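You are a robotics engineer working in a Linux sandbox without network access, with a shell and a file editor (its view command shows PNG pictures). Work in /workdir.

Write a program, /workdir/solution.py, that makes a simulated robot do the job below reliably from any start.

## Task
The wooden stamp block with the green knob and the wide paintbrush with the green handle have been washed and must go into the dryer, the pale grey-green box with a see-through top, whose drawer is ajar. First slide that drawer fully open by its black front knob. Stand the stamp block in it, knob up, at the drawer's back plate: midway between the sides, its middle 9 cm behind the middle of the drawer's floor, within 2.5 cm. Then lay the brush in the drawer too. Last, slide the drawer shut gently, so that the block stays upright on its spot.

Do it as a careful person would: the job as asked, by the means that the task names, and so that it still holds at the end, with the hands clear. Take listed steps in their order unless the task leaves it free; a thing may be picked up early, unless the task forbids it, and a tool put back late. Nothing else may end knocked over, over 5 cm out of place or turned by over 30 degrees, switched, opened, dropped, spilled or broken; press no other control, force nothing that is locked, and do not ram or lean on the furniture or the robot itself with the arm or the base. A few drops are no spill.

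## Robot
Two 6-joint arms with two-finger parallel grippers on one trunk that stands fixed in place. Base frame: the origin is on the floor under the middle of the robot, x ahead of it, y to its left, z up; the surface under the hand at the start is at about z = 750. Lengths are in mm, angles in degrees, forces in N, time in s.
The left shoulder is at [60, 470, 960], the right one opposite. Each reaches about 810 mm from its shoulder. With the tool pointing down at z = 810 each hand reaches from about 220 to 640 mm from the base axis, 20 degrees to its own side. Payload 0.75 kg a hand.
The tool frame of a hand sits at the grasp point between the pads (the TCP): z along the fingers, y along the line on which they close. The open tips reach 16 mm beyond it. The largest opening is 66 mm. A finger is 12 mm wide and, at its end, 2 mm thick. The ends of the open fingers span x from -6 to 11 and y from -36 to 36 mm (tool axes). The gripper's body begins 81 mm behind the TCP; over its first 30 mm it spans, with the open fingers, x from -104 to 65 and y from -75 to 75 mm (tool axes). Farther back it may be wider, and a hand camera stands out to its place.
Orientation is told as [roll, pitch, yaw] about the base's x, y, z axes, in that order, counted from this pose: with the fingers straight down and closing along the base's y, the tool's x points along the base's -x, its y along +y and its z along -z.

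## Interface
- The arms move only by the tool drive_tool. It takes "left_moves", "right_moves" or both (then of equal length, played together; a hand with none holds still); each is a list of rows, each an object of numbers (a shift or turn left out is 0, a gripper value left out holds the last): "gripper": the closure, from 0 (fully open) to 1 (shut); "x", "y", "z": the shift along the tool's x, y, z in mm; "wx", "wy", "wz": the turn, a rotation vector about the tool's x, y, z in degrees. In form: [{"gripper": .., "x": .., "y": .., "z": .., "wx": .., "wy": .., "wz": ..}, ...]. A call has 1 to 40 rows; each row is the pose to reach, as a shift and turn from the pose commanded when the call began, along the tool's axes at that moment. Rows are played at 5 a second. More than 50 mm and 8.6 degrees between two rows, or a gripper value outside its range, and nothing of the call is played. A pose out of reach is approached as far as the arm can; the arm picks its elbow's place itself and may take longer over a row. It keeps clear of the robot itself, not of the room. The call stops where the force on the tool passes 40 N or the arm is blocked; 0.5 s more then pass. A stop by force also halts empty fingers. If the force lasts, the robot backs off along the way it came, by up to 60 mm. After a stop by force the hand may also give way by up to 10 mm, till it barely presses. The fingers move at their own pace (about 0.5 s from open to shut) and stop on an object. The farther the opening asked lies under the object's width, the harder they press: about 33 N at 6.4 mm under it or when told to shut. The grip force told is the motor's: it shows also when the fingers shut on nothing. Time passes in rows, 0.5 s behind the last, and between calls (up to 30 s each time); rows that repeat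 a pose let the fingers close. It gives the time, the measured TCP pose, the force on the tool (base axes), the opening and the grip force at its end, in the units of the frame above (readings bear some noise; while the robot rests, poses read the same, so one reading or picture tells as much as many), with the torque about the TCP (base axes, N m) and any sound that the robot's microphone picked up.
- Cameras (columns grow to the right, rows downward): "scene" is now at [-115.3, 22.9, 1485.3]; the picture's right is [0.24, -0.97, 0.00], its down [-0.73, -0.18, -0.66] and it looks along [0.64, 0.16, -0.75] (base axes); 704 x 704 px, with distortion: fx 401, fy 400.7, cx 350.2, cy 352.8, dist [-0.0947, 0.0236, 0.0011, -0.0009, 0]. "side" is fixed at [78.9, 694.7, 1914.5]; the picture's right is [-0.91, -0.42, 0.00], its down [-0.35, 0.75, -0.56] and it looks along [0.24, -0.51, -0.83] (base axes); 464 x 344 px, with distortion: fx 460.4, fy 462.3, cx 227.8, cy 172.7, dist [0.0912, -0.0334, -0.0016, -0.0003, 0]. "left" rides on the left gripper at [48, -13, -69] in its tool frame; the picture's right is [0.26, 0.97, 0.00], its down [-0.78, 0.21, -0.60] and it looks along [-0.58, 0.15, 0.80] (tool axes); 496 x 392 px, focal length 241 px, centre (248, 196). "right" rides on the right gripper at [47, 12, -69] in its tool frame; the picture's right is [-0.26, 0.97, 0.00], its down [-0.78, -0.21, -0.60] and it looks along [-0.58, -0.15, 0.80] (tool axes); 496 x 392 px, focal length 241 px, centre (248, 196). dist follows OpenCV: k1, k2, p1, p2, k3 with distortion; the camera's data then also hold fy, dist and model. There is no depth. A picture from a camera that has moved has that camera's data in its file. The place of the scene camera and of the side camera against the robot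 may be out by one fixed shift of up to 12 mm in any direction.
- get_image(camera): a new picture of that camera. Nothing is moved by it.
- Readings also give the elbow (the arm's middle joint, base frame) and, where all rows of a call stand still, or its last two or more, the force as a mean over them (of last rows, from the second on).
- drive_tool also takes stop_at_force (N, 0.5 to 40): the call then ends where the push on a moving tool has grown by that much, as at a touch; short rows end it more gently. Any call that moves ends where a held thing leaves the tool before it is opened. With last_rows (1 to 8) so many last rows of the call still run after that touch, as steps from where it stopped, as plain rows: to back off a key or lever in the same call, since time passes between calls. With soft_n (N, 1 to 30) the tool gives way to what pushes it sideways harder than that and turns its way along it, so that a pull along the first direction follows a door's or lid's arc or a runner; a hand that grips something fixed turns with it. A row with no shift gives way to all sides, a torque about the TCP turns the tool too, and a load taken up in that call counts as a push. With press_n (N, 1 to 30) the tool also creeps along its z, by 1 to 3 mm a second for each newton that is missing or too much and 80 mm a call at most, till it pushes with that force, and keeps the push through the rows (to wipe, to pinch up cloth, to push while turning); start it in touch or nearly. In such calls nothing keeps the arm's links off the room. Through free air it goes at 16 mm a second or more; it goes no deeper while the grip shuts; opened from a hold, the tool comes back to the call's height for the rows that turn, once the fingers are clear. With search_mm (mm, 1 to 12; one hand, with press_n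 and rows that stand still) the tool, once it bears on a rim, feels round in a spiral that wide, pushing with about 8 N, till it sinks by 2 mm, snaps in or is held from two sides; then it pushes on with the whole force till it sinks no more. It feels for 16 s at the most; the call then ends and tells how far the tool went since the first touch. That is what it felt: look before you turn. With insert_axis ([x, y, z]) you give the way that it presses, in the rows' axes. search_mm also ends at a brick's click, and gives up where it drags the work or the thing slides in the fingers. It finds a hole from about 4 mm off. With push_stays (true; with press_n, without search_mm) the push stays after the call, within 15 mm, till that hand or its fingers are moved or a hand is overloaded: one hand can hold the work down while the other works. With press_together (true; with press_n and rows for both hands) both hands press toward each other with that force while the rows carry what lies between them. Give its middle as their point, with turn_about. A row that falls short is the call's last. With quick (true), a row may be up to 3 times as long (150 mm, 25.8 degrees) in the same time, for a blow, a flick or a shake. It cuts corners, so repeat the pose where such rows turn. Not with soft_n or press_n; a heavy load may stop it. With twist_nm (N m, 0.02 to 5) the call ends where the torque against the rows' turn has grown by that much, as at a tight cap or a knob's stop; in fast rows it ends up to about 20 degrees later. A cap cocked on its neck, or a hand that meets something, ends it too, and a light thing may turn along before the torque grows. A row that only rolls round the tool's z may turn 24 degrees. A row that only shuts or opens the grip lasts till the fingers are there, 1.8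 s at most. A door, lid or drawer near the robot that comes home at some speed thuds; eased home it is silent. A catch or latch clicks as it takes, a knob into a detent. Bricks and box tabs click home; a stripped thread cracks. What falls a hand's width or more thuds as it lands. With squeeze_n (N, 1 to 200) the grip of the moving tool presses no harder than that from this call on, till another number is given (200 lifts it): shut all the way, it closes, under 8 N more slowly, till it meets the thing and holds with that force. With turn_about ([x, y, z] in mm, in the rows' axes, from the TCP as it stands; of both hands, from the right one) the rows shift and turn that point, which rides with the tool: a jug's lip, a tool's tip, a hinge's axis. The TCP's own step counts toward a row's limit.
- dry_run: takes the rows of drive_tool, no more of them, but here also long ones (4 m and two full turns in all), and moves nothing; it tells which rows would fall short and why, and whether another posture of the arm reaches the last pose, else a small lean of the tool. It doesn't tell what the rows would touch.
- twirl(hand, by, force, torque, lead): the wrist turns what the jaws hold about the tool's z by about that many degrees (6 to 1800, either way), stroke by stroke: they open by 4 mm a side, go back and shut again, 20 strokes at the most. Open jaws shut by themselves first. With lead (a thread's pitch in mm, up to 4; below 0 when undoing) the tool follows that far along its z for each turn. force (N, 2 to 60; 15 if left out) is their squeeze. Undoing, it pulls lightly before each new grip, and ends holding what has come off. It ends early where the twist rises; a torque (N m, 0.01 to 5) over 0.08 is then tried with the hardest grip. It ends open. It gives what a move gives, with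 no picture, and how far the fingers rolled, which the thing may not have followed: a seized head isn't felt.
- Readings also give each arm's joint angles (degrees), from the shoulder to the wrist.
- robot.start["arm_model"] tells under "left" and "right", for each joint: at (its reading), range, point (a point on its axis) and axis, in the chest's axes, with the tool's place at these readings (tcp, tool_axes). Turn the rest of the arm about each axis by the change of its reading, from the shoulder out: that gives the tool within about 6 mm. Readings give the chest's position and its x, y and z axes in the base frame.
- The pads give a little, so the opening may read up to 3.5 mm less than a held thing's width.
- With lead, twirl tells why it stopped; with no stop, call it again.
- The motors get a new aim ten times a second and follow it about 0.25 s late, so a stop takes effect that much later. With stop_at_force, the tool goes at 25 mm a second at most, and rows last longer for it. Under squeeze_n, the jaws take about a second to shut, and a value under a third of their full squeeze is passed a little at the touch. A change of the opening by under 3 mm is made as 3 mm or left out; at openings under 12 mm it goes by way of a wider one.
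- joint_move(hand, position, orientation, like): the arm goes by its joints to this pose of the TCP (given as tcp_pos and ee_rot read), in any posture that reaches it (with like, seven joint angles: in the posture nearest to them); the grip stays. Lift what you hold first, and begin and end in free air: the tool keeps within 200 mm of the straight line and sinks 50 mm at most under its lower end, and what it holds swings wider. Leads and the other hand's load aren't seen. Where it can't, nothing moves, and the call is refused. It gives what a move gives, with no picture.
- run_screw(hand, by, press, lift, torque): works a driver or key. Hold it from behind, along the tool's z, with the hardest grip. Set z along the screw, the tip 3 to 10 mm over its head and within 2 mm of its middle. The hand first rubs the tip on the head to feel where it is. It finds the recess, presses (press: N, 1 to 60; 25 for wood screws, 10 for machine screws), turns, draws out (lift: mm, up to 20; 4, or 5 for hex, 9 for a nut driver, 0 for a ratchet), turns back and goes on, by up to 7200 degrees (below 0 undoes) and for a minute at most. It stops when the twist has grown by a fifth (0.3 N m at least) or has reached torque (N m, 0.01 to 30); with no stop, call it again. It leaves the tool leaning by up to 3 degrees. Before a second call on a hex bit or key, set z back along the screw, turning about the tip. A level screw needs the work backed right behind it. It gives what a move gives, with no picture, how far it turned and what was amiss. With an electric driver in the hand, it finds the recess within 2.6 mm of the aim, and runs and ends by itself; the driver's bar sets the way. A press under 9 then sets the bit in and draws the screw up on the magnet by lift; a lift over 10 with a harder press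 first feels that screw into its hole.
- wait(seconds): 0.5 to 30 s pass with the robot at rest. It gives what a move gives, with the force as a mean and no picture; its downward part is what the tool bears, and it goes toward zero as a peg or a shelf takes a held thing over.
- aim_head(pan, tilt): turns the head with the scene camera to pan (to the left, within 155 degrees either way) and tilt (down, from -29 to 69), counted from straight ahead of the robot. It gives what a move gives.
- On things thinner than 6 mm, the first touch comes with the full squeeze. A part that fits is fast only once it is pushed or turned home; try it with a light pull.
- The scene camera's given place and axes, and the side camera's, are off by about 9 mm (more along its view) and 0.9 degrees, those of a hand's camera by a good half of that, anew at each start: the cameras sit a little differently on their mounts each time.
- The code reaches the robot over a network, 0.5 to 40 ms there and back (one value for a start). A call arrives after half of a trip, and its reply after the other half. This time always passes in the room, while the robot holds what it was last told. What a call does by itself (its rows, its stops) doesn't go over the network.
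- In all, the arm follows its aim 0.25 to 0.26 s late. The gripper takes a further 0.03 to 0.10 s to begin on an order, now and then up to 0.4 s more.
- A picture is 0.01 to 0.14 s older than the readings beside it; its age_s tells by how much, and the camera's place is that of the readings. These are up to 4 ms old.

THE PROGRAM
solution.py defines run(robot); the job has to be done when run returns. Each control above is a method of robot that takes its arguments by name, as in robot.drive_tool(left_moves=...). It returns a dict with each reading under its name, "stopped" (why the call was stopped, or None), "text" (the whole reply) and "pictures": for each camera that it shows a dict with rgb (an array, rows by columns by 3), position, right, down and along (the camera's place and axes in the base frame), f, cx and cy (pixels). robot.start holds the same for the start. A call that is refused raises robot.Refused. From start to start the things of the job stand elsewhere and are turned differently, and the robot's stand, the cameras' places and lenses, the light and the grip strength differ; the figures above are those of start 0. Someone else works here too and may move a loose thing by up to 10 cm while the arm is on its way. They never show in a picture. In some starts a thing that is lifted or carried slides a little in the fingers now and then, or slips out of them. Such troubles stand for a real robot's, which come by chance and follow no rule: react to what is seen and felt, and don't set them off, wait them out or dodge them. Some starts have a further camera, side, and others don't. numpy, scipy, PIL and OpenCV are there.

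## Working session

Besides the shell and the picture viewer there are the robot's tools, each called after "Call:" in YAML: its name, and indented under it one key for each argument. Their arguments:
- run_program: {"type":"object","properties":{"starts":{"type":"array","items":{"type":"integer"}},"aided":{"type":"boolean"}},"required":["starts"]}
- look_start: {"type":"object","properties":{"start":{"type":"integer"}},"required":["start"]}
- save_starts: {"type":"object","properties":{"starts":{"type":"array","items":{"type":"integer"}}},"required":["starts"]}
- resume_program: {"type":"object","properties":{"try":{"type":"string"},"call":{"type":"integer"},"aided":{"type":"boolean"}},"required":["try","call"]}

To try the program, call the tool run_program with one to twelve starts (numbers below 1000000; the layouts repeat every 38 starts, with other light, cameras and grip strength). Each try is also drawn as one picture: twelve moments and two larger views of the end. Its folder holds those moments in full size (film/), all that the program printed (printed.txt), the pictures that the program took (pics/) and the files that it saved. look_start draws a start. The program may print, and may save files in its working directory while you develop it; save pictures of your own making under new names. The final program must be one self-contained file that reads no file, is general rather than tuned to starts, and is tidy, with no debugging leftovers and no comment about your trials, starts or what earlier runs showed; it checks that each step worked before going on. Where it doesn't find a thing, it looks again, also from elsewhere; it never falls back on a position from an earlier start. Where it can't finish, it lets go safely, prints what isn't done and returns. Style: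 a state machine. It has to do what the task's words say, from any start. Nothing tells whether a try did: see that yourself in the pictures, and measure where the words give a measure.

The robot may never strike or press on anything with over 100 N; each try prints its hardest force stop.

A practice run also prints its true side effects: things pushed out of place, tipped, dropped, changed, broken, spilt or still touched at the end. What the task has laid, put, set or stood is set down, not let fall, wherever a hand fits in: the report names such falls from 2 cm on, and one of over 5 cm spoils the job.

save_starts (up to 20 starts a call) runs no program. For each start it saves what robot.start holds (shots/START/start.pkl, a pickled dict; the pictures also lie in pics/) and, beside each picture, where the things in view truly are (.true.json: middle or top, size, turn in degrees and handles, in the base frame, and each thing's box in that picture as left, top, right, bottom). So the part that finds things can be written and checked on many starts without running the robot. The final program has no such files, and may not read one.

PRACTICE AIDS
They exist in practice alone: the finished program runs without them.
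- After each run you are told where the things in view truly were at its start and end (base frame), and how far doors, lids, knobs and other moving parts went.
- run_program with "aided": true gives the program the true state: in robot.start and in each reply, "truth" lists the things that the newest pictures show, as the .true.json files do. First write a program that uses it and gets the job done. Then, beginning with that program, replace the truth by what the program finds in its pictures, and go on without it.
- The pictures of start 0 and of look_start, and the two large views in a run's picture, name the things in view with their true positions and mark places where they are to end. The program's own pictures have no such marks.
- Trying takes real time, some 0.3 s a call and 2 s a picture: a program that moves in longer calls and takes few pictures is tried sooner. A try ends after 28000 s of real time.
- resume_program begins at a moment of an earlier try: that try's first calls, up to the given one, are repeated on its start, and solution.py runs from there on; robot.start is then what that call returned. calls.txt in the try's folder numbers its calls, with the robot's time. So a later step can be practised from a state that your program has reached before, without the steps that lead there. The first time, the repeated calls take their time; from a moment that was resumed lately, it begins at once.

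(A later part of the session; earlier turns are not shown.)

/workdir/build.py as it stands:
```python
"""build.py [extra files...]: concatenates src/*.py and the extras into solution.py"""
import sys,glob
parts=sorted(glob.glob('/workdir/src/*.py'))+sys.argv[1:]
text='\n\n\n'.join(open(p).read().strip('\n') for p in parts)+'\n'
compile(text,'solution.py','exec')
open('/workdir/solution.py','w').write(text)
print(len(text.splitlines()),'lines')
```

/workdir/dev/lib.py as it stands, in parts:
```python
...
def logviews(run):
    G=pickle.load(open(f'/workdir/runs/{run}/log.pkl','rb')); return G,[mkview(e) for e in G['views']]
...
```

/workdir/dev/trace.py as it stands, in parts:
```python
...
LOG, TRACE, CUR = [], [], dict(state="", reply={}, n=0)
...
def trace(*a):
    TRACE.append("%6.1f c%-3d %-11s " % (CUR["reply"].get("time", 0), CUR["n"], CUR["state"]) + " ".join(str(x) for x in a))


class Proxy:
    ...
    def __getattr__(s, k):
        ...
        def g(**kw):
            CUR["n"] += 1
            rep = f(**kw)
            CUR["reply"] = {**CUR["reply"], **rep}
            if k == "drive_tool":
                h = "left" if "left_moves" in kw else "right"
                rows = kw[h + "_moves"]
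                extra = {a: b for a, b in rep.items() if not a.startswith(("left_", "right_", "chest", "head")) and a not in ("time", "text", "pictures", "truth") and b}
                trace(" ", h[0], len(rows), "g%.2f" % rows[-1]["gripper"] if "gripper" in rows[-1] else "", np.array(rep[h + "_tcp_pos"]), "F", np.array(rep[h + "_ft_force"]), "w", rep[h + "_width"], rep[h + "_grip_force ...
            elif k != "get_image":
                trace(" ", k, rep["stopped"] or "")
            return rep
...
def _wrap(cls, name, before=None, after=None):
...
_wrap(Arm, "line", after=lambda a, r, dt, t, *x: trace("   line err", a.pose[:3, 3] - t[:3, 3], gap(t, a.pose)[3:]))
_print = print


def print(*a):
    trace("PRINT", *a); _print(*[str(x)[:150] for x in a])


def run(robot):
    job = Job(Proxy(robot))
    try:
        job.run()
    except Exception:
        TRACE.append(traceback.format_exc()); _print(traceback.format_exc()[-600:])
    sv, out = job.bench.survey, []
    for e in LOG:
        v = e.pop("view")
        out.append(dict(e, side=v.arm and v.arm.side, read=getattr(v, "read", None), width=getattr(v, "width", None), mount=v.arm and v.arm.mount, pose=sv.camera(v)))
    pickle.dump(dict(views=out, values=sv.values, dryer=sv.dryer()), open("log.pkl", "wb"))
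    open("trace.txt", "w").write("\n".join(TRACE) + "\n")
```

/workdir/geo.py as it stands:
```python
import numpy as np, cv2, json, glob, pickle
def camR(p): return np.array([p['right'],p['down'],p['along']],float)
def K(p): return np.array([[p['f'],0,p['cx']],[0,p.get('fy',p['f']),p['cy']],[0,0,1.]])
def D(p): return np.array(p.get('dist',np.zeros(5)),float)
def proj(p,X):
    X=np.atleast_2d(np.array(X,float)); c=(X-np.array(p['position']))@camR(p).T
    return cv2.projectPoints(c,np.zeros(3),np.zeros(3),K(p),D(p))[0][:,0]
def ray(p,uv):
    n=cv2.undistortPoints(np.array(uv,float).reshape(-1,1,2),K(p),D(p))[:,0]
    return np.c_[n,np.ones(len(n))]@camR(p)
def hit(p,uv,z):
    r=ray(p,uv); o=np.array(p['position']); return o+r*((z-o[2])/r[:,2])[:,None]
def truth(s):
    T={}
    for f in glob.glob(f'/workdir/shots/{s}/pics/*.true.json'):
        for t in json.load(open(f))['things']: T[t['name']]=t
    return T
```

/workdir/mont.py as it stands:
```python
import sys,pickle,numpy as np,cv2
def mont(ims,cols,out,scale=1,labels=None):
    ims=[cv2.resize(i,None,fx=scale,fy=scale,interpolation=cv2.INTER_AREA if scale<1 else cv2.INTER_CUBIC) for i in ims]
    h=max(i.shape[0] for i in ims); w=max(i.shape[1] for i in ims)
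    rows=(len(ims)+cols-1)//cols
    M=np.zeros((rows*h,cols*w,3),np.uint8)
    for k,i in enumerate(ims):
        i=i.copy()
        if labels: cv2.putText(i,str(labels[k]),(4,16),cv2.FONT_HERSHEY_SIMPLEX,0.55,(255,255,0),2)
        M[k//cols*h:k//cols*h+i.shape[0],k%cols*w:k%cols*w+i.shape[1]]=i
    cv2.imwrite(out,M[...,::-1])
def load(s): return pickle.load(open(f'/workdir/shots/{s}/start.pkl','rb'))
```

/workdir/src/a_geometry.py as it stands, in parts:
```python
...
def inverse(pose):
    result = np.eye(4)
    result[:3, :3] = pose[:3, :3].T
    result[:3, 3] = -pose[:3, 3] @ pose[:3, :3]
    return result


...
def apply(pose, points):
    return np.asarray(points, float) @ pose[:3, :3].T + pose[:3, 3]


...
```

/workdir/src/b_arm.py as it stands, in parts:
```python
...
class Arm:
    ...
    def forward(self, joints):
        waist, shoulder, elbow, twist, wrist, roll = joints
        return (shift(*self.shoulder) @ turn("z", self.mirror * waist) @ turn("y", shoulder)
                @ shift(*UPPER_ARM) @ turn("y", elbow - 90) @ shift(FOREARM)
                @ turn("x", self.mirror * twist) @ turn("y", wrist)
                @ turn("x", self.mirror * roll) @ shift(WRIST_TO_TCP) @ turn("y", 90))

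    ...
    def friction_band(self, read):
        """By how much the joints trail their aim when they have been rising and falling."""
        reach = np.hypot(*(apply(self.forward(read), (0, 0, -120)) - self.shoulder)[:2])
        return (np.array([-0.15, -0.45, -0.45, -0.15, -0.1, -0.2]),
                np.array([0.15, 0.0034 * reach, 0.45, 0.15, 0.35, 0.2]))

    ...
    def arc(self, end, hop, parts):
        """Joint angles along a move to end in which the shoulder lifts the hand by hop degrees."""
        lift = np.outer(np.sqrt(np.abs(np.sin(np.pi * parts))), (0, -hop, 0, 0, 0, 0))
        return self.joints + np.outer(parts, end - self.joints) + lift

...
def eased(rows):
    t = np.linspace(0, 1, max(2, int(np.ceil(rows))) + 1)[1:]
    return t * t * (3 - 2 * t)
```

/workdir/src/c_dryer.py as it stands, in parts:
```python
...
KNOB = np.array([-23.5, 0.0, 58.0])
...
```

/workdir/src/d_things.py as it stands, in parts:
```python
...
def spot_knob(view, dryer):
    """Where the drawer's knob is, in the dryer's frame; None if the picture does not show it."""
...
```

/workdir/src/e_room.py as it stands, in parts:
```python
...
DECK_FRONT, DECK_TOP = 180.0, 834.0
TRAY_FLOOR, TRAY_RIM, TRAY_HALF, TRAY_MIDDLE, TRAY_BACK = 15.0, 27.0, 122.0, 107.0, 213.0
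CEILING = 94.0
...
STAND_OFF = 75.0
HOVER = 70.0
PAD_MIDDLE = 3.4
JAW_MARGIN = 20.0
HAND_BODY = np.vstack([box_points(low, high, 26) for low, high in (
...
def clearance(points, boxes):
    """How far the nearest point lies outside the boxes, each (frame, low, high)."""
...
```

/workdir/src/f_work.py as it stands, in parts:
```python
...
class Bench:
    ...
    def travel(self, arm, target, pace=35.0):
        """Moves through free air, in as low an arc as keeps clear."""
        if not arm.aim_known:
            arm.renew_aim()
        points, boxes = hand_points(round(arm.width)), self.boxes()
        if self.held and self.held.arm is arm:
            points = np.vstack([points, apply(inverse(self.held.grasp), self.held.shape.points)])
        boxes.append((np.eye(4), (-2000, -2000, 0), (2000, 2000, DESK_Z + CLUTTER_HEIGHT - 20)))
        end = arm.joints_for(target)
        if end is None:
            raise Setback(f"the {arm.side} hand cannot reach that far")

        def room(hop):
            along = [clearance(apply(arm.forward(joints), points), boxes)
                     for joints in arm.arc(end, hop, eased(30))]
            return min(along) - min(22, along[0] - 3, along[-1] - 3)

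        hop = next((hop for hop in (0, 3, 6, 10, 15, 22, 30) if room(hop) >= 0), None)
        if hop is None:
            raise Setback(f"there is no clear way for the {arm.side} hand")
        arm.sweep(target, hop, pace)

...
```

View /workdir/runs/006_start0/film.png

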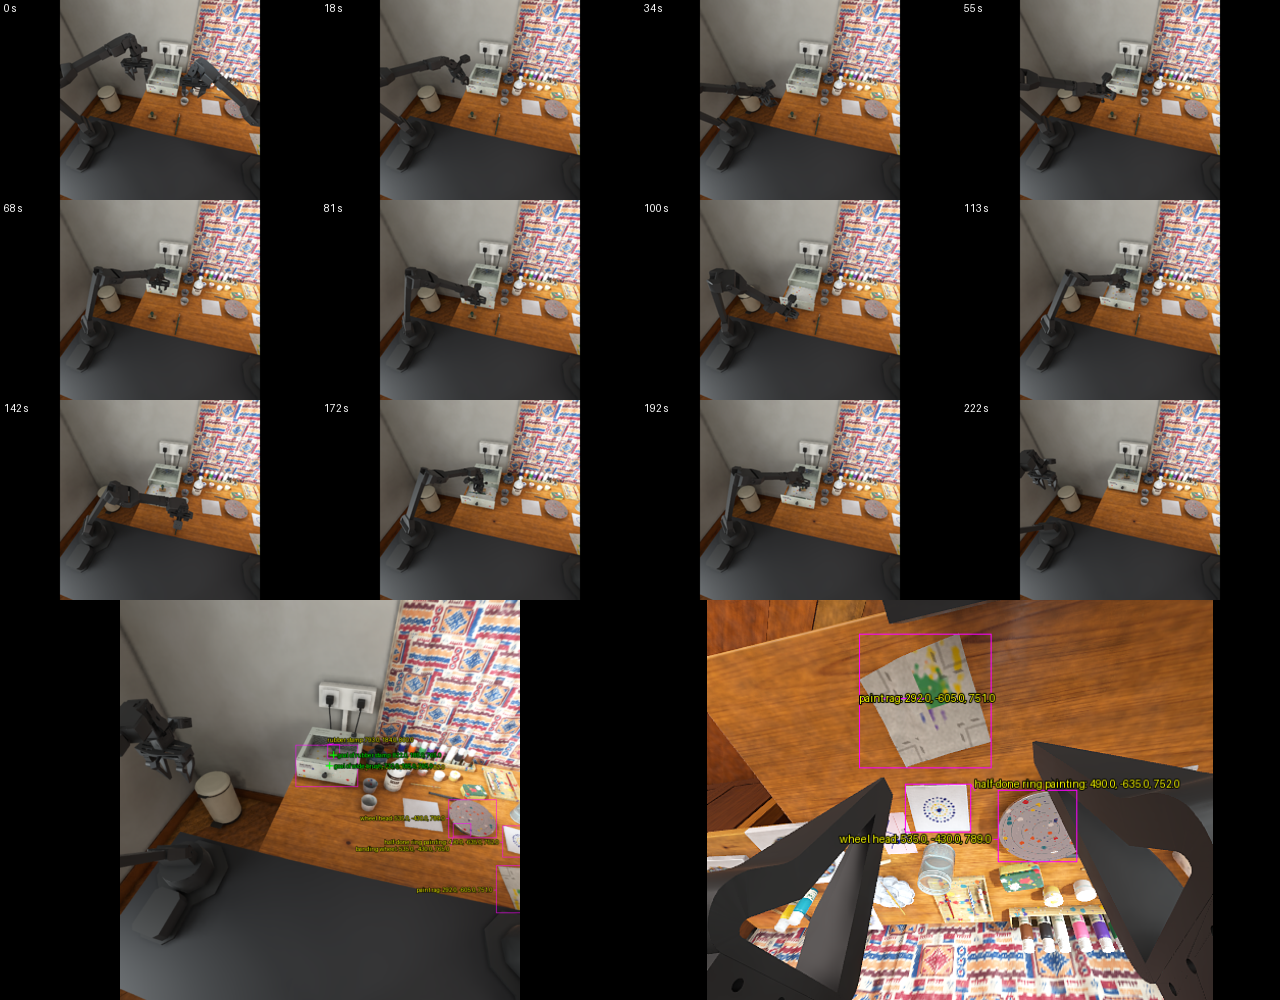

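```bash
cd /workdir && cut -c1-190 runs/006_start0/trace.txt | sed -n '12,400p' | grep -v "look "
```

```text
  33.6 c10  CLEAR_WAY     l 40  [338.1 308.4 895.8] F [12.  -6.1 -2.4] w 65.9 0.1 {"left joints allow a turn about the tool's z of": [100.0, -250.0]}
  37.4 c11  CLEAR_WAY     l 16  [369.  327.  928.5] F [ 9.8 -5.6 -3.2] w 65.9 0.2 {"left joints allow a turn about the tool's z of": [50.0, -300.0]}
  46.0 c13  CLEAR_WAY     l 40  [421.4  88.4 922.7] F [-10.9  20.8  -2.2] w 65.9 0.1 {"left joints allow a turn about the tool's z of": [250.0, -90.0]}
  47.5 c14  CLEAR_WAY     l 5  [423.2  80.4 930.6] F [-11.4  21.5  -2.5] w 65.9 0.1 {"left joints allow a turn about the tool's z of": [260.0, -90.0]}
  51.1 c16  CLEAR_WAY     l 15  [395.6 220.6 933.4] F [  9.7 -11.1  -1.7] w 65.9 0.2 {"left joints allow a turn about the tool's z of": [230.0, -120.0]}
  51.1 c17  CLEAR_WAY   calibrated [-0.1  0.  -0.4  2.8 -3.4  0.2] opening 48.5 [632.5 175.  750.8] -0.8
  60.4 c19  CLEAR_WAY     l 24  [329.4  36.6 858.3] F [-9.6 15.5 -0.7] w 65.9 0.0 {"left joints allow a turn about the tool's z of": [300.0, -40.0]}
  60.4 c20  CLEAR_WAY   spot brush [-287.8 -184.4    5.8] up0.02 hx-2 hz-2 [342.3  -5.6 756.6]
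  63.2 c22  CLEAR_WAY     l 7  [328.5 198.3 882.9] F [  9.7 -11.8  -3.7] w 65.9 0.0 {"left joints allow a turn about the tool's z of": [300.0, -50.0]}
  63.2 c23  CLEAR_WAY   spot stamp [-297.7    9.1   55.5] up1.00 hx179 hz0 [334.9 188.  806.3]
  63.2 c23  OPEN_DRAWER ENTER
  68.1 c24  OPEN_DRAWER   l 19  [531.2 191.9 871.1] F [-15.1   9.3   0.8] w 65.9 0.1 {"left joints allow a turn about the tool's z of": [210.0, -130.0]}
  68.1 c25  OPEN_DRAWER opening 50.0
  69.5 c26  OPEN_DRAWER   l 3 g0.33 [532.3 191.3 871.5] F [-7.7  4.3  2.8] w 44.1 0.2 {"left joints allow a turn about the tool's z of": [210.0, -130.0]}
  70.9 c27  OPEN_DRAWER   l 4  [544.3 192.3 828.6] F [-15.9  10.3   3. ] w 44.1 0.1 {"left joints allow a turn about the tool's z of": [210.0, -130.0]}
  70.9 c27  OPEN_DRAWER    line err [-1.6  1.7 -9.1] [-0.4  0.8  0.2]
  72.4 c28  OPEN_DRAWER   l 5  [553.1 192.2 799.7] F [-16.4  10.8   4.2] w 44.1 0.1 {"left joints allow a turn about the tool's z of": [210.0, -130.0]}
  72.4 c28  OPEN_DRAWER    line err [-2.9  2.2 -9.6] [-0.7  0.9  0.4]
  73.5 c29  OPEN_DRAWER   l 3  [554.8 190.9 800.3] F [-0.7  0.6 -7.2] w 44.1 0.0 {"left joints allow a turn about the tool's z of": [210.0, -130.0]}
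  73.5 c29  OPEN_DRAWER    line err [-1.1  0.8 -8.7] [-0.1  0.9 -0.1]
  74.6 c30  OPEN_DRAWER   l 3  [556.4 190.8 808.3] F [ 19.9 -11.5  -6.5] w 44.1 0.1 {"left joints allow a turn about the tool's z of": [210.0, -130.0]}
  74.6 c30  OPEN_DRAWER    line err [ 0.4  0.6 -0.8] [-0.1 -0.1 -0.3]
  76.2 c31  OPEN_DRAWER   l 4 g1.00 [555.2 190.6 807.8] F [ 19.3 -13.9  -1.4] w 21.1 32.5 {"left joints allow a turn about the tool's z of": [210.0, -130.0]}
  80.9 c32  OPEN_DRAWER   l 21  [424.6 193.2 808.9] F [ 12.1 -10.9   0.4] w 20.7 33.1 {"left joints allow a turn about the tool's z of": [230.0, -110.0]}
  80.9 c32  OPEN_DRAWER    line err [ 0.3  0.4 -1.4] [ 0.1  0.  -0.2]
  84.0 c33  OPEN_DRAWER   l 13  [405.  193.6 809.2] F [ 20.9 -14.3   0. ] w 20.7 32.8 {"left joints allow a turn about the tool's z of": [240.0, -110.0]}
  84.0 c33  OPEN_DRAWER    line err [ 4.9  1.1 -1.8] [ 0.1 -0.3 -0.1]
  84.0 c33  OPEN_DRAWER opening 205.1
  85.3 c34  OPEN_DRAWER   l 3 g0.33 [398.6 193.6 806.3] F [ 8.5 -8.5 -6.2] w 43.9 0.0 {"left joints allow a turn about the tool's z of": [240.0, -110.0]}
  87.5 c35  OPEN_DRAWER   l 8  [371.7 197.4 869.5] F [ 5.2 -5.6 -7.6] w 43.9 0.0 {"left joints allow a turn about the tool's z of": [230.0, -110.0]}
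  87.5 c35  OPEN_DRAWER    line err [-2.4  2.9 -7.9] [-0.6  0.9  0.4]
  88.8 c36  OPEN_DRAWER   l 3 g0.00 [371.6 197.3 869.8] F [ 5.2 -5.2 -5.7] w 65.7 0.0 {"left joints allow a turn about the tool's z of": [230.0, -110.0]}
  88.8 c37  OPEN_DRAWER opening 205.1
  88.8 c37  STAND_STAMP ENTER
  90.8 c38  STAND_STAMP   l 6  [322.  200.7 884.7] F [-0.9  0.1 -9.7] w 65.7 0.0 {"left joints allow a turn about the tool's z of": [240.0, -100.0]}
  90.8 c39  STAND_STAMP spot stamp [-299.7   10.3   55.5] up1.00 hx-180 hz0 [333.  189.3 806.3]
  90.8 c39  STAND_STAMP direct 4.4 1s [-19.   -0.   70.5] up1.00 hx-168 hz0
  90.8 c39  PICK_UP     ENTER
  94.8 c40  PICK_UP       l 10  [304.7 213.9 864.2] F [  6.9 -11.1  -5.3] w 65.7 0.1 {"left joints allow a turn about the tool's z of": [250.0, -90.0]}
  94.8 c41  PICK_UP     spot stamp [-299.7   12.3   55.5] up1.00 hx-179 hz0 [332.9 191.3 806.3]
  96.2 c42  PICK_UP       l 3 g0.32 [303.9 213.8 863.8] F [  6.2 -11.4  -5.2] w 44.8 0.1 {"left joints allow a turn about the tool's z of": [250.0, -90.0]}
  97.5 c43  PICK_UP       l 4  [325.1 208.7 832.1] F [-7.4  6.8  5. ] w 44.8 0.1 {"left joints allow a turn about the tool's z of": [260.0, -80.0]}
  97.5 c43  PICK_UP        line err [-0.8  1.4 -4.1] [-0.1  0.6  0.3]
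  99.3 c44  PICK_UP       l 6  [339.8 202.7 805.7] F [-5.5  6.5  5.3] w 44.8 0.1 {"left joints allow a turn about the tool's z of": [270.0, -80.0]}
  99.3 c44  PICK_UP        line err [-1.7  1.  -4.3] [-0.3  0.5  0.1]
 100.2 c45  PICK_UP       l 2  [340.9 203.1 805.2] F [ 1.7 -1.  -7.1] w 44.8 0.0 {"left joints allow a turn about the tool's z of": [270.0, -80.0]}
 100.2 c45  PICK_UP        line err [-0.5  1.3 -4.5] [-0.3  0.5  0.3]
 101.1 c46  PICK_UP       l 2  [341.4 201.8 809.5] F [ 5.7 -4.4 -7.4] w 44.8 0.0 {"left joints allow a turn about the tool's z of": [270.0, -80.0]}
 101.1 c46  PICK_UP        line err [-0.3 -0.1 -0.6] [-0.   0.1  0.1]
 102.0 c47  PICK_UP       l 2  [342.1 201.9 804.2] F [-6.8  7.5  5.6] w 44.8 0.0 {"left joints allow a turn about the tool's z of": [270.0, -70.0]}
 102.0 c47  PICK_UP        line err [-1.4  0.5 -2.1] [0.  0.3 0.1]
 103.6 c48  PICK_UP       l 4 g1.00 [342.4 201.1 804.2] F [-5.5  7.9  6.6] w 21.7 33.3 {"left joints allow a turn about the tool's z of": [270.0, -70.0]}
 105.7 c49  PICK_UP       l 8  [338.4 206.7 865.1] F [-0.4  0.3 -9.5] w 22.2 33.3 {"left joints allow a turn about the tool's z of": [240.0, -100.0]}
 105.7 c49  PICK_UP        line err [-1.2  2.4 -7.3] [-0.7  1.   0.3]
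 105.7 c49  SET_DOWN    ENTER
 111.2 c51  SET_DOWN      l 24  [594.  189.7 872.2] F [-19.4  11.2  -0.8] w 22.2 33.3 {"left joints allow a turn about the tool's z of": [210.0, -130.0]}
 113.1 c53  SET_DOWN      l 7  [597.8 190.9 818.4] F [ 7.3 -5.1 10.2] w 22.2 32.5 {"left joints allow a turn about the tool's z of": [210.0, -130.0]}
 113.1 c53  SET_DOWN       line err [ 0.4  2.  -4.2] [-0.4  0.3  0.3]
 114.4 c54  SET_DOWN      l 4  [612.5 190.4 818.3] F [-7.   3.3  9.2] w 22.2 33.2 {"left joints allow a turn about the tool's z of": [210.0, -130.0]}
 114.4 c54  SET_DOWN       line err [ 0.1  1.4 -2.2] [-0.3  0.   0.3]
 115.4 c55  SET_DOWN      l 2  [612.4 190.3 818.1] F [-13.   10.4   5.2] w 22.2 32.6 {"left joints allow a turn about the tool's z of": [210.0, -130.0]}
 115.4 c55  SET_DOWN       line err [ 0.5  1.2 -1.4] [-0.   0.2  0.2]
 116.3 c56  SET_DOWN      l 2  [611.8 188.8 817.8] F [-2.6  2.6  0.8] w 22.2 32.8 {"left joints allow a turn about the tool's z of": [210.0, -130.0]}
 116.3 c56  SET_DOWN       line err [-0.2  0.5 -1.6] [-0.1  0.2 -0. ]
 117.2 c57  SET_DOWN      l 2  [612.  188.3 818. ] F [11.9 -7.4 -0.3] w 22.2 32.6 {"left joints allow a turn about the tool's z of": [210.0, -130.0]}
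 117.2 c57  SET_DOWN       line err [-0.  -0.6 -1.2] [ 0.  -0.  -0.2]
 118.5 c58  SET_DOWN      l 4  [613.6 188.4 817.7] F [-6.1  5.5 10.9] w 22.2 32.2 {"left joints allow a turn about the tool's z of": [210.0, -130.0]}
 118.5 c58  SET_DOWN       line err [ 1.2 -0.5  5.4] [ 0.2 -0.8  0.1]
 120.1 c60  SET_DOWN      l 4 g0.32 [610.2 190.1 805.4] F [ 2.9 -0.5  4.4] w 45.2 0.0 {"left joints allow a turn about the tool's z of": [210.0, -130.0]}
 122.2 c61  SET_DOWN      l 8  [570.6 193.8 858.1] F [ 18.2 -11.1  -5.9] w 45.2 0.0 {"left joints allow a turn about the tool's z of": [210.0, -130.0]}
 122.2 c61  SET_DOWN       line err [ -2.3   1.5 -13.2] [-0.5  1.2  0.5]
 123.5 c62  SET_DOWN      l 3 g0.00 [569.8 194.2 858.4] F [ 18.3 -13.1  -4.3] w 65.9 0.0 {"left joints allow a turn about the tool's z of": [210.0, -130.0]}
 123.5 c62  STAND_STAMP ENTER
 124.8 c63  STAND_STAMP   l 3  [541.8 190.8 872.5] F [ 15.7 -11.4  -5. ] w 65.9 0.1 {"left joints allow a turn about the tool's z of": [220.0, -120.0]}
 124.8 c64  STAND_STAMP spot stamp [-16.    0.   70.5] up1.00 hx-162 hz0 [616.5 175.2 821.3]
 124.8 c64  LAY_BRUSH   ENTER
 129.7 c65  LAY_BRUSH     l 20  [326.9  34.6 860.3] F [-8.7 11.7  1.4] w 65.9 0.0 {"left joints allow a turn about the tool's z of": [300.0, -40.0]}
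 129.7 c66  LAY_BRUSH   spot brush [-289.1 -183.9    5.8] up0.02 hx-2 hz-2 [341.   -5.1 756.6]
 129.7 c66  LAY_BRUSH   direct 0.3 0s [-113.   -16.    20.8] up0.02 hx-90 hz-90
 129.7 c66  PICK_UP     ENTER
 136.1 c67  PICK_UP       l 28  [324.2  26.2 839.3] F [-9.1 17.2  1. ] w 65.9 0.1 {"left joints allow a turn about the tool's z of": [170.0, -170.0]}
 141.7 c68  PICK_UP       l 25  [323.7  13.9 831.6] F [-2.   6.3  2.8] w 65.9 0.1 {"left joints allow a turn about the tool's z of": [60.0, -290.0]}
 141.7 c69  PICK_UP     spot brush [-285.8 -182.8    5.8] up0.02 hx-2 hz-2 [344.3  -4.  756.6]
 143.2 c70  PICK_UP       l 3 g0.52 [323.9  13.6 831.7] F [-4.6 11.2  1.1] w 31.9 0.0 {"left joints allow a turn about the tool's z of": [60.0, -290.0]}
 144.5 c71  PICK_UP       l 4  [334.1  13.5 793.1] F [-3.4  4.6  4.5] w 31.9 0.0 {"left joints allow a turn about the tool's z of": [60.0, -290.0]}
 144.5 c71  PICK_UP        line err [-1.   0.8 -7.4] [ 0.5 -0.3  0.2]
 146.1 c72  PICK_UP       l 5  [337.9  13.4 767.4] F [-10.7  15.5  11.9] w 31.4 0.1 {"left joints allow a turn about the tool's z of": [60.0, -290.0]}
 146.1 c72  PICK_UP        line err [-2.9  1.2 -3.6] [ 0.6 -0.2  0.3]
 147.0 c73  PICK_UP       l 2  [340.6  12.6 767.2] F [-5.2  9.5  1.3] w 31.9 0.0 {"left joints allow a turn about the tool's z of": [60.0, -290.0]}
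 147.0 c73  PICK_UP        line err [ 0.7  0.7 -3.4] [ 0.2  0.1 -0.1]
 148.0 c74  PICK_UP       l 2  [338.7  13.2 766.8] F [-1.9  1.1 -4.2] w 31.9 0.1 {"left joints allow a turn about the tool's z of": [60.0, -290.0]}
 148.0 c74  PICK_UP        line err [-1.3  1.  -3.8] [ 0.3 -0.5  0.1]
 148.9 c75  PICK_UP       l 2  [340.2  12.6 767.3] F [  5.6 -10.5  -6.1] w 31.9 0.0 {"left joints allow a turn about the tool's z of": [60.0, -290.0]}
 148.9 c75  PICK_UP        line err [ 0.1  0.1 -2.6] [ 0.  -0.1  0.1]
 149.9 c76  PICK_UP       l 2  [340.9  10.9 767.5] F [ 2.6 -4.5 -2.6] w 31.9 0.0 {"left joints allow a turn about the tool's z of": [60.0, -290.0]}
 149.9 c76  PICK_UP        line err [ 0.2 -1.   1.5] [-0.3  0.1  0.2]
 151.4 c77  PICK_UP       l 4 g1.00 [342.1  10.8 768. ] F [-0.8  0.6 -0.7] w 10.6 32.8 {"left joints allow a turn about the tool's z of": [60.0, -290.0]}
 153.5 c78  PICK_UP       l 8  [339.1  13.6 826.7] F [-1.7  1.7 -7.4] w 10.6 32.8 {"left joints allow a turn about the tool's z of": [50.0, -290.0]}
 153.5 c78  PICK_UP        line err [ -1.8   2.7 -11.2] [ 0.7 -0.6  0.1]
 153.5 c78  SET_DOWN    ENTER
 162.4 c80  SET_DOWN      l 40  [440.3  74.5 970.3] F [ 14.9 -17.    1. ] w 10.6 32.7 {"left joints allow a turn about the tool's z of": [170.0, -180.0]}
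 170.9 c81  SET_DOWN      l 40  [512.3 178.9 854.5] F [-1.8  0.9  4.2] w 10.6 33.1 {"left joints allow a turn about the tool's z of": [290.0, -60.0]}
 171.8 c82  SET_DOWN      l 2  [510.8 179.9 844.5] F [-4.6  1.9  2.8] w 10.6 33.5 {"left joints allow a turn about the tool's z of": [290.0, -60.0]}
 174.0 c84  SET_DOWN      l 8  [508.9 181.3 785.2] F [-1.4  2.7 10.2] w 10.6 32.8 {"left joints allow a turn about the tool's z of": [290.0, -60.0]}
 174.0 c84  SET_DOWN       line err [-1.7  1.8 -3.2] [-0.7 -0.5 -0.1]
 174.9 c85  SET_DOWN      l 2  [511.6 180.9 784.4] F [15.5 -6.8  6.9] w 10.6 33.5 {"left joints allow a turn about the tool's z of": [290.0, -60.0]}
 174.9 c85  SET_DOWN       line err [ 1.4  2.  -1.9] [ 0.3  0.1 -0. ]
 175.8 c86  SET_DOWN      l 2  [508.2 178.  785. ] F [-16.1  10.1   1.6] w 10.6 32.9 {"left joints allow a turn about the tool's z of": [290.0, -60.0]}
 175.8 c86  SET_DOWN       line err [-1.8 -1.1 -1. ] [-0.2  0.1  0.4]
 176.8 c87  SET_DOWN      l 2  [510.6 180.6 785.2] F [-9.   4.9  1.1] w 10.6 33.1 {"left joints allow a turn about the tool's z of": [290.0, -60.0]}
 176.8 c87  SET_DOWN       line err [ 0.1  1.1 -1.4] [-0.2  0.1 -0.4]
 177.7 c88  SET_DOWN      l 2  [511.2 181.  785.1] F [-9.6  6.1 -2.2] w 10.6 32.9 {"left joints allow a turn about the tool's z of": [290.0, -60.0]}
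 177.7 c88  SET_DOWN       line err [ 0.6  2.2 -1.6] [-0.  -0.3 -0.2]
 179.0 c89  SET_DOWN      l 4  [514.7 178.7 784.7] F [-4.7  5.5 12.7] w 10.6 33.0 {"left joints allow a turn about the tool's z of": [290.0, -60.0]}
 179.0 c89  SET_DOWN       line err [ 4.1 -0.1  6.3] [1.  0.4 0.4]
 180.6 c91  SET_DOWN      l 4 g0.52 [513.7 178.4 782.1] F [-10.8  10.2  12.5] w 31.7 0.0 {"left joints allow a turn about the tool's z of": [290.0, -60.0]}
 182.7 c92  SET_DOWN      l 8  [511.6 193.9 844.2] F [-0.8  0.1 -8.9] w 31.7 0.2 {"left joints allow a turn about the tool's z of": [290.0, -60.0]}
 182.7 c92  SET_DOWN       line err [ -2.2   1.3 -11.7] [-1.3 -0.7 -0.2]
 184.0 c93  SET_DOWN      l 3 g0.00 [512.7 194.3 846.6] F [10.8 -6.9 -5.5] w 65.7 0.0 {"left joints allow a turn about the tool's z of": [290.0, -60.0]}
 184.0 c93  LAY_BRUSH   ENTER
 186.0 c94  LAY_BRUSH     l 7  [500.1 210.1 870.6] F [ 18.7 -10.7  -3. ] w 65.7 0.0 {"left joints allow a turn about the tool's z of": [320.0, -30.0]}
 186.0 c95  LAY_BRUSH   spot brush [-109.3  -16.7   20.8] up0.02 hx-91 hz-91 [523.  159.7 771.6]
 186.0 c95  SHUT_DRAWER ENTER
 192.4 c96  SHUT_DRAWER   l 28  [547.  190.1 876.3] F [-6.5  5.3  2.9] w 65.7 0.1 {"left joints allow a turn about the tool's z of": [220.0, -120.0]}
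 192.4 c97  SHUT_DRAWER spot stamp [-9.9 -0.4 70.5] up1.00 hx-164 hz0 [622.6 174.8 821.3]
 195.7 c98  SHUT_DRAWER   l 10  [375.5 208.7 869.6] F [ 8.6 -7.4 -0.9] w 65.7 0.1 {"left joints allow a turn about the tool's z of": [230.0, -120.0]}
 195.7 c99  SHUT_DRAWER opening 181.5
 197.1 c100 SHUT_DRAWER   l 3 g0.33 [374.8 209.2 868.6] F [ 7.3 -5.9 -2.5] w 43.7 0.0 {"left joints allow a turn about the tool's z of": [230.0, -120.0]}
 198.8 c101 SHUT_DRAWER   l 6  [411.6 198.4 829.2] F [-10.3   7.5   4.1] w 43.7 0.1 {"left joints allow a turn about the tool's z of": [220.0, -120.0]}
 198.8 c101 SHUT_DRAWER    line err [-3.2  1.9 -6.3] [-0.8  0.9  0.1]
 200.3 c102 SHUT_DRAWER   l 5  [422.8 193.  801.8] F [-9.8  8.4  4.5] w 43.7 0.0 {"left joints allow a turn about the tool's z of": [220.0, -120.0]}
 200.3 c102 SHUT_DRAWER    line err [-1.7  1.6 -5.7] [-0.6  0.6  0.4]
 201.3 c103 SHUT_DRAWER   l 2  [423.8 191.9 801.5] F [ 2.2 -2.2 -9.2] w 43.7 0.1 {"left joints allow a turn about the tool's z of": [230.0, -120.0]}
 201.3 c103 SHUT_DRAWER    line err [-1.1  0.7 -5.8] [-0.4  0.5 -0.3]
 202.2 c104 SHUT_DRAWER   l 2  [425.  191.4 806.7] F [ 4.  -3.9 -7.9] w 43.7 0.0 {"left joints allow a turn about the tool's z of": [220.0, -120.0]}
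 202.2 c104 SHUT_DRAWER    line err [ 0.9  0.2 -0.5] [-0. -0.  0.]
 203.7 c105 SHUT_DRAWER   l 4 g1.00 [424.7 191.5 806.7] F [ 4.3 -4.4 -5. ] w 21.7 32.9 {"left joints allow a turn about the tool's z of": [220.0, -120.0]}
 209.2 c106 SHUT_DRAWER   l 25  [582.8 187.8 804.6] F [-18.2   8.7   6.4] w 20.5 33.0 {"left joints allow a turn about the tool's z of": [200.0, -140.0]}
 209.2 c106 SHUT_DRAWER    line err [-0.5 -0.3 -1.4] [0.  0.2 0.2]
 212.4 c107 SHUT_DRAWER   l 13  [604.4 187.4 804.1] F [-28.8  13.9  10.5] w 20.5 32.9 {"left joints allow a turn about the tool's z of": [200.0, -140.0], 'heard': 'click'}
 212.4 c107 SHUT_DRAWER    line err [-4.5 -0.9 -2.2] [-0.2  0.6  0.2]
 212.4 c107 SHUT_DRAWER opening -0.5
 213.7 c108 SHUT_DRAWER   l 3 g0.33 [604.2 190.2 795.1] F [-16.8   8.5   4.2] w 44.5 0.1 {"left joints allow a turn about the tool's z of": [200.0, -140.0]}
 215.8 c109 SHUT_DRAWER   l 8  [577.8 203.9 852.3] F [20.8 -9.8 -5. ] w 44.5 0.0 {"left joints allow a turn about the tool's z of": [200.0, -140.0]}
 215.8 c109 SHUT_DRAWER    line err [ -2.1   0.9 -12. ] [-0.5  1.   0.1]
 217.2 c110 SHUT_DRAWER   l 3 g0.00 [576.3 204.4 851.8] F [14.4 -7.  -5.8] w 65.5 0.0 {"left joints allow a turn about the tool's z of": [200.0, -140.0]}
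 217.2 c111 SHUT_DRAWER opening 1.4
 217.2 c111 WITHDRAW    ENTER
 222.4 c112 WITHDRAW      l 23  [ 235.1  524.8 1065.4] F [10.5  1.   4.7] w 65.5 0.1 {"left joints allow a turn about the tool's z of": [160.0, -190.0]}
 222.4 c112 WITHDRAW    PRINT Done: the stamp stands at the back plate, the brush lies by it, the drawer is shut.
```

```bash
cd /workdir && sed -i 's/and a not in ("time", "text", "pictures", "truth") and b}/and a not in ("time", "text", "pictures", "truth") and "joints allow" not in a and b}/' dev/trace.py && cut -c1-120 runs/006_start0/trace.txt | sed -n '1,12p'; cat runs/005_start0/printed.txt | tail -42 | cut -c1-200 | grep -v -i "right_\|chest"; cat > dev/m.py <<'EOF'
"""m.py RUN [indices]: montage of logged views"""
from lib import *
G,V=logviews(sys.argv[1]); idx=[int(a) for a in sys.argv[2:]] or range(len(V))
ims=[cv2.resize(V[i].rgb,(496,392)) if V[i].arm is None else V[i].rgb[::-1,::-1].copy() for i in idx]
n=len(ims); mont(ims,5 if n>12 else 4 if n>6 else 3,'/workdir/v/a.png',0.6 if n>12 else 0.75 if n>6 else 1,[V[i].tag for i in idx])
EOF
python3 dev/m.py 006_start0 8 9 10 11 12 13 14 15 16 17 18 19 20 21 22 23 24 25
```

```text
   0.0 c0   FIND_DRYER  ENTER
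   0.8 c1   FIND_DRYER    joint_move 
   3.9 c2   FIND_DRYER    l 13  [ 250.7  519.7 1067.4] F [10.7  1.4  7.4] w 65.9 0.1 {"left joints allow a turn about th
   4.7 c3   FIND_DRYER    joint_move 
   9.6 c4   FIND_DRYER    r 22  [ 250.  -520.1 1066.4] F [10.3 -1.7  7.1] w 65.9 0.1 {"right joints allow a turn about t
   9.6 c5   FIND_DRYER  look 0 scene
   9.6 c5   CLEAR_WAY   ENTER
  17.8 c6   CLEAR_WAY     l 14  [ 417.2  263.9 1014.3] F [-11.3   6.5  -3.3] w 65.9 0.1 {"left joints allow a turn about
  17.8 c7   CLEAR_WAY   look 1 left
  25.0 c8   CLEAR_WAY     l 33  [376.  218.  909.5] F [ 1.  -0.5  2.6] w 65.9 0.1 {"left joints allow a turn about the t
  25.0 c9   CLEAR_WAY   look 2 left
  33.6 c10  CLEAR_WAY     l 40  [338.1 308.4 895.8] F [12.  -6.1 -2.4] w 65.9 0.1 {"left joints allow a turn about the t
left_width: 65.9
left_grip_force: 0.1
left_joint angles: [23.0, 55.0, 0.0, 13.0, -3.0, 115.4, 21.4]
left_elbow: [317.9, 361.1, 1082.9]
left hand out of reach, approached as far as the arm can: row 5 (row 5: the arm is stretched; short by 30.0 mm and 0.0 degrees)
left joints allow a turn about the tool's z of: [190.0, -150.0]
head pan, tilt: [14.0, 48.7]
{'stopped': None, 'time': 97.4, 'left_tcp_pos': [566.4, 265.1, 996.4], 'left_ee_rot': [3.8, 2.0, -0.3], 'left_ft_force': [-2.2, -0.1, 1.2], 'left_torque': [0.07, 0.37, 0.05], 'left_width': 65.9, 'left
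time: 99.7
left_tcp_pos: [378.6, 253.1, 982.5]
left_ee_rot: [1.7, 2.4, -0.1]
left_ft_force: [6.7, -3.1, -2.6]
left_torque: [0.26, 0.23, -0.06]
left_width: 65.9
left_grip_force: 0.0
left_joint angles: [34.2, 8.5, 0.0, 94.2, 0.0, 80.3, 34.1]
left_elbow: [145.1, 411.9, 1247.9]
head pan, tilt: [14.0, 48.7]
[-0.3  2.1  0.7 -0.   0.2 -0.4]
[377.8, 252.6, 981.0] [1.4, 2.1, -0.1]
[377.7, 253.0, 981.7] [1.4, 2.1, -0.1]
[379.4, 251.7, 985.4] [1.2, 1.8, -0.2] 102.2
```

View /workdir/v/a.png

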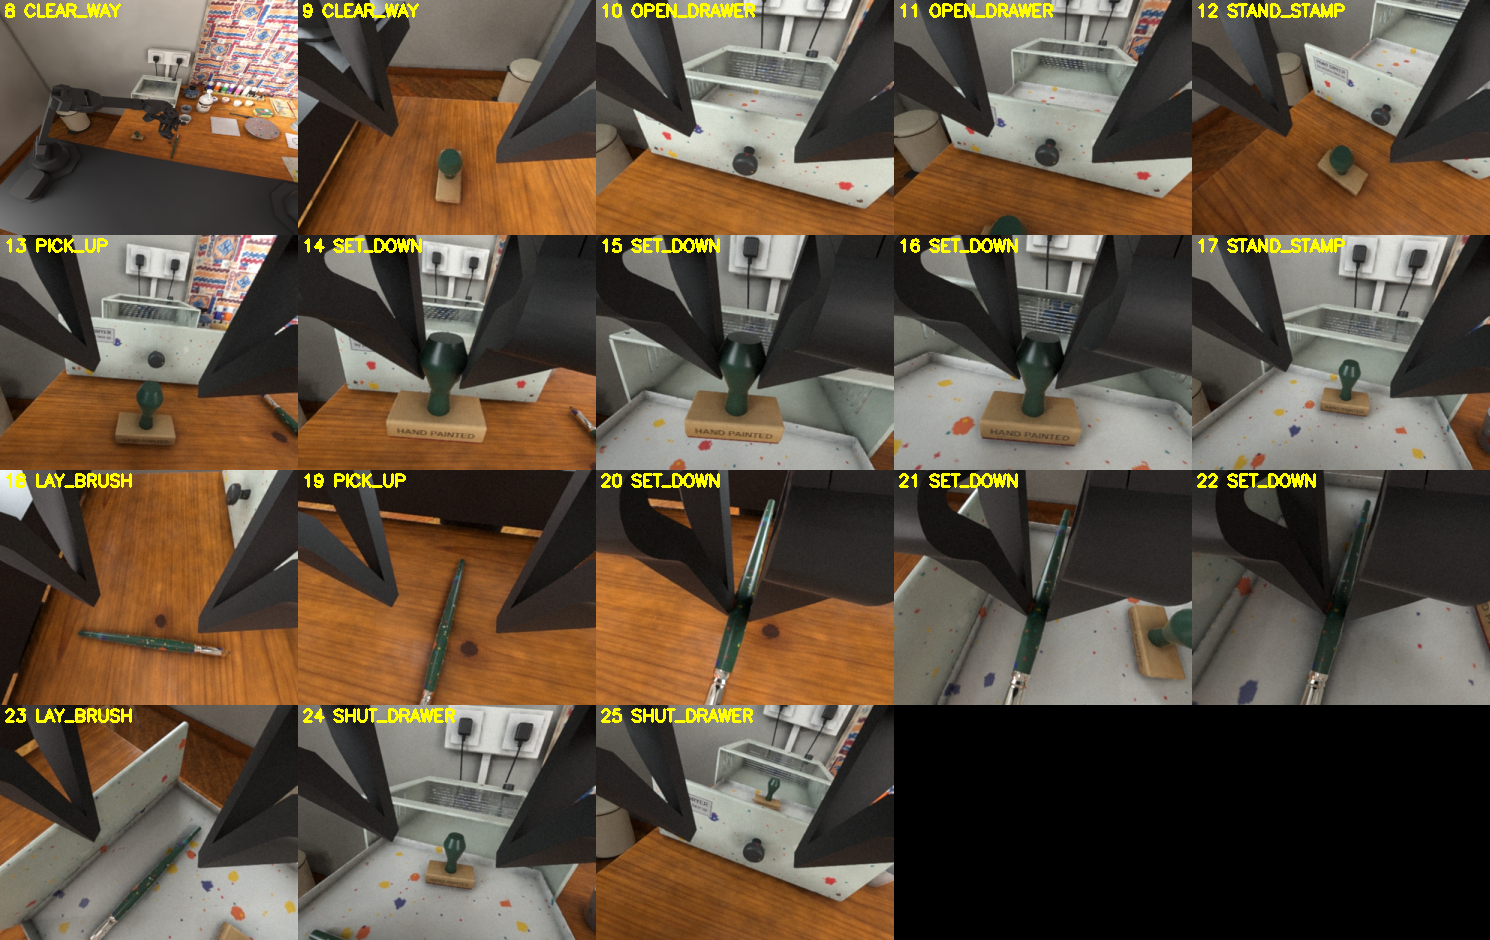

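```bash
cd /workdir && cat > dev/t1.py <<'EOF'
from lib import *
G,V=logviews('006_start0'); D=G['dryer']
for i in (10,11,12,13,14,25,26):
    k=spot_knob(V[i],D); print(i,V[i].tag,k if k is None else (KNOB[0]-k[0],k), (inverse(D)@G['views'][i]['hand'])[:3,3])
EOF
python3 dev/t1.py; sed -n '1,8p' runs/006_start0/calls.txt | cut -c1-300; sed -n '50,53p' runs/006_start0/calls.txt | cut -c1-400; ls runs/006_start0/film
```

```text
10 10 OPEN_DRAWER (np.float64(50.020877838134766), array([-73.52,  -0.6 ,  58.  ])) [-96.4    0.35 122.87]
11 11 OPEN_DRAWER (np.float64(205.06658935546875), array([-228.57,    0.67,   58.  ])) [-260.03    3.26  120.24]
12 12 STAND_STAMP (np.float64(207.02163791656494), array([-230.52,    0.3 ,   58.  ])) [-307.19    5.88  134.09]
13 13 PICK_UP (np.float64(206.4495849609375), array([-229.95,    1.18,   58.  ])) [-332.54   21.59  112.44]
14 14 SET_DOWN None [-297.57   14.03  114.39]
25 25 SHUT_DRAWER (np.float64(181.49795722961426), array([-205.  ,    1.49,   58.  ])) [-252.98   16.91  123.29]
26 26 SHUT_DRAWER (np.float64(1.3931922912597656), array([-24.89,   0.1 ,  58.  ])) [-48.73  16.21 105.78]
1 0.8 s joint_move
2 3.9 s drive_tool
3 4.7 s joint_move
4 9.6 s drive_tool
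5 9.6 s get_image
6 17.8 s drive_tool
7 17.9 s get_image
8 25.0 s drive_tool
50 105.7 s get_image
51 111.2 s drive_tool
52 111.2 s get_image
53 113.1 s drive_tool
00_0s.png
01_18s.png
02_34s.png
03_55s.png
04_68s.png
05_81s.png
06_100s.png
07_113s.png
08_142s.png
09_172s.png
10_192s.png
11_222s.png
```

```bash
cd /workdir && python3 - <<'EOF'
p='/workdir/src/f_work.py'
s=open(p).read()
old=s[s.index("        def room(hop):"):s.index("        hop = next((hop for hop")]
new='''        def room(hop):
            hands = [arm.forward(joints) for joints in arm.arc(end, hop, np.r_[0, eased(50)])]
            along = np.array([clearance(apply(hand, points), boxes) for hand in hands])
            gone, left = (np.linalg.norm(np.array(hands)[:, :3, 3] - hand[:3, 3], axis=1)
                          for hand in (hands[0], hands[-1]))
            near_ends = np.minimum(along[0] + gone / 5, along[-1] + left / 5) - 4
            return (along - np.minimum(near_ends, TRAVEL_ROOM)).min()

'''
s=s.replace(old,new)
open(p,'w').write(s)
p='/workdir/src/e_room.py'
s=open(p).read()
s=s.replace("TRAY_BACK = 15.0,","TRAY_BACK = 17.0,").replace("HOVER = 70.0\n","HOVER = 70.0\nTRAVEL_ROOM = 30.0\n")
open(p,'w').write(s)
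p='/workdir/src/b_arm.py'
s=open(p).read()
s=s.replace('''        return (np.array([-0.15, -0.45, -0.45, -0.15, -0.1, -0.2]),
                np.array([0.15, 0.0034 * reach, 0.45, 0.15, 0.35, 0.2]))''','''        return (np.array([-0.15, 0.4, -0.45, -0.15, -0.1, -0.2]),
                np.array([0.15, 0.85 + 0.0034 * reach, 0.45, 0.15, 0.35, 0.2]))''')
open(p,'w').write(s)
p='/workdir/dev/trace.py'
s=open(p).read()
s=s.replace("_print = print\n",'''MOVES = []
_wrap(Arm, "follow", before=lambda a, path: MOVES.append(dict(side=a.side, state=CUR["state"], read0=a.read.copy(), aim0=a.aim.copy(), path=np.array(path) - a.offsets, width=a.width)),
      after=lambda a, r, dt, path: MOVES[-1].update(read=a.read.copy(), aim=a.aim.copy()))
_print = print
''').replace("dict(views=out,","dict(views=out, moves=MOVES,")
open(p,'w').write(s)
EOF
python3 build.py dev/trace.py; cat v/planA.txt v/planB.txt | sort -n | cut -c1-260 | tail -25
```

```text
1495 lines
11 open lean 20 roll 0 | stamp 3.1 l->[-13.   0.] tilt 30/0 hd -0 | brush 0.9 l->[-109.   15.] tilt 10/-0 hd -105 | shut lean 20 roll 0 4s
12 open lean 20 roll 10 | stamp 92.9 l->[-220. -330.] tilt 20/0 hd -75 | stamp 3.3 l->[-13.   0.] tilt 30/0 hd -0 | brush 0.0 l->[-113.   16.] tilt 0/-0 hd -90 | shut lean 20 roll 10 89s
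13 open lean 20 roll 0 | stamp 6.8 l->[-19.   0.] tilt 25/-15 hd 2 | brush 0.2 l->[-113.   16.] tilt 0/0 hd -90 | shut lean 20 roll 0 4s
14 open lean 20 roll -10 | stamp 5.7 l->[-19.   0.] tilt 33/-15 hd 5 | brush 4.2 l->[-113.  -16.] tilt 20/-0 hd 90 | shut lean 25 roll -10 6s
15 ASIDE brush 0.6 l->[-340. -180.] tilt 20/-0 hd 90; open lean 20 roll -10 | stamp 5.9 l->[-19.   0.] tilt 33/-15 hd 5 | brush 0.2 l->[-113.   16.] tilt 10/0 hd 90 | shut lean 25 roll -10 7s
16 ASIDE brush 2.4 r->[-340. -180.] tilt 10/0 hd 90; open lean 20 roll -10 | stamp 4.9 l->[-19.   0.] tilt 40/0 hd -3 | brush 0.2 l->[-113.   16.] tilt 10/0 hd 90 | shut lean 25 roll -10 6s
17 ASIDE brush 16.2 l->[-370.  -30.] tilt 20/0 hd -90; open lean 25 roll -10 | stamp 13.2 l->[-19.   0.] tilt 40/0 hd -12 | brush 5.2 l->[-113.   16.] tilt 20/0 hd 90 | shut lean 40 roll -10 19s
18 ASIDE brush 0.5 l->[-340. -180.] tilt 10/-0 hd 90; open lean 20 roll -10 | stamp 6.5 l->[-13.   0.] tilt 40/0 hd -0 | brush 0.2 l->[-113.   16.] tilt 10/0 hd 90 | shut lean 25 roll -10 7s
19 ASIDE brush 1.0 l->[-340. -180.] tilt 10/-0 hd -90; open lean 20 roll -10 | stamp 4.9 l->[-19.   0.] tilt 40/0 hd -3 | brush 0.2 l->[-113.   16.] tilt 10/0 hd 90 | shut lean 25 roll -10 6s
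20 open lean 20 roll -10 | stamp 6.7 l->[-19.   0.] tilt 40/0 hd -3 | brush inf r->[-370. -240.] tilt 0/0 hd 90 | brush 0.9 l->[-113.   16.] tilt 20/0 hd 90 | shut lean 35 roll 0 8s
21 open lean 20 roll -10 | stamp 6.8 l->[-19.   0.] tilt 40/0 hd -3 | brush 14.7 r->[-370. -240.] tilt 0/0 hd 90 | brush 0.9 l->[-113.   16.] tilt 20/0 hd 90 | shut lean 25 roll -10 8s
22 open lean 20 roll -10 | stamp 6.1 l->[-19.   0.] tilt 40/0 hd -3 | brush inf r->[-370. -240.] tilt 0/-0 hd 90 | brush 0.9 l->[-113.   16.] tilt 20/0 hd 90 | shut lean 35 roll 0 7s
23 open lean 20 roll -10 | stamp 6.2 l->[-19.   0.] tilt 40/0 hd -3 | brush 5.0 l->[-83.  49.] tilt 20/-0 hd 15 | shut lean 35 roll 0 4s
24 open lean 20 roll -10 | stamp 5.7 l->[-19.   0.] tilt 33/-15 hd 5 | brush inf r->[-340. -150.] tilt 0/-0 hd -90 | brush 0.2 l->[-113.   16.] tilt 10/0 hd 90 | shut lean 25 roll -10 8s
25 open lean 20 roll -10 | stamp 6.4 l->[-19.   0.] tilt 33/-15 hd 5 | brush inf r->[-340. -150.] tilt 0/-0 hd 90 | brush 0.2 l->[-113.   16.] tilt 10/0 hd 90 | shut lean 25 roll -10 9s
26 ASIDE brush 0.0 l->[-370. -180.] tilt 0/0 hd -90; open lean 20 roll 0 | stamp 3.4 l->[-13.   0.] tilt 30/0 hd -0 | brush 0.0 l->[-113.   16.] tilt 0/0 hd 90 | shut lean 20 roll -10 8s
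27 open lean 20 roll -30 | stamp 35.6 r->[-310.   60.] tilt 30/0 hd 0 | stamp 25.4 l->[-19.   0.] tilt 41/-30 hd 4 | brush inf r->[-370.   30.] tilt 10/0 hd -120 | brush 29.1 l->[-113.   16.] tilt 20/-0 hd 90 | shut lean 25 roll -30 24s
28 open lean 20 roll 0 | stamp 3.1 l->[-13.   0.] tilt 30/0 hd -0 | brush inf r->[-310. -180.] tilt 0/0 hd 90 | brush 0.0 l->[-113.   16.] tilt 0/-0 hd -90 | shut lean 20 roll 0 7s
29 open lean 20 roll -10 | stamp 6.5 l->[-13.   0.] tilt 40/0 hd -0 | brush 14.0 r->[-340. -150.] tilt 0/0 hd -90 | brush 0.2 l->[-113.   16.] tilt 10/0 hd 90 | shut lean 25 roll -10 8s
30 ASIDE brush 6.8 l->[-370. -210.] tilt 20/0 hd 90; open lean 25 roll -10 | stamp 13.5 l->[-19.   0.] tilt 40/0 hd -12 | brush 5.2 l->[-113.   16.] tilt 20/0 hd 90 | shut lean 40 roll -10 19s
31 open lean 20 roll 0 | stamp 3.4 l->[-13.   0.] tilt 30/0 hd -0 | brush inf r->[-340. -180.] tilt 0/-0 hd -90 | brush 0.0 l->[-113.   16.] tilt 0/0 hd 90 | shut lean 20 roll -10 11s
32 ASIDE brush 6.8 l->[-370. -210.] tilt 20/0 hd 90; open lean 25 roll -10 | stamp 13.5 l->[-19.   0.] tilt 40/0 hd -12 | brush 5.2 l->[-113.   16.] tilt 20/0 hd 90 | shut lean 40 roll -10 18s
33 open lean 20 roll -10 | stamp 5.1 l->[-19.   0.] tilt 33/-15 hd 5 | brush 10.7 r->[-340. -150.] tilt 20/-0 hd -90 | brush 0.2 l->[-113.   16.] tilt 10/0 hd 90 | shut lean 25 roll -10 7s
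34 open lean 25 roll -10 | stamp 13.2 l->[-19.   0.] tilt 40/0 hd -12 | brush inf r->[-370. -180.] tilt 0/-0 hd 90 | brush 5.2 l->[-113.   16.] tilt 20/0 hd 90 | shut lean 40 roll -10 19s
36 open lean 20 roll 0 | stamp 3.7 l->[-19.   0.] tilt 30/0 hd -3 | brush inf r->[-370.  -90.] tilt 20/0 hd -120 | brush 0.5 l->[-113.   16.] tilt 20/-0 hd 90 | shut lean 20 roll -10 6s
```

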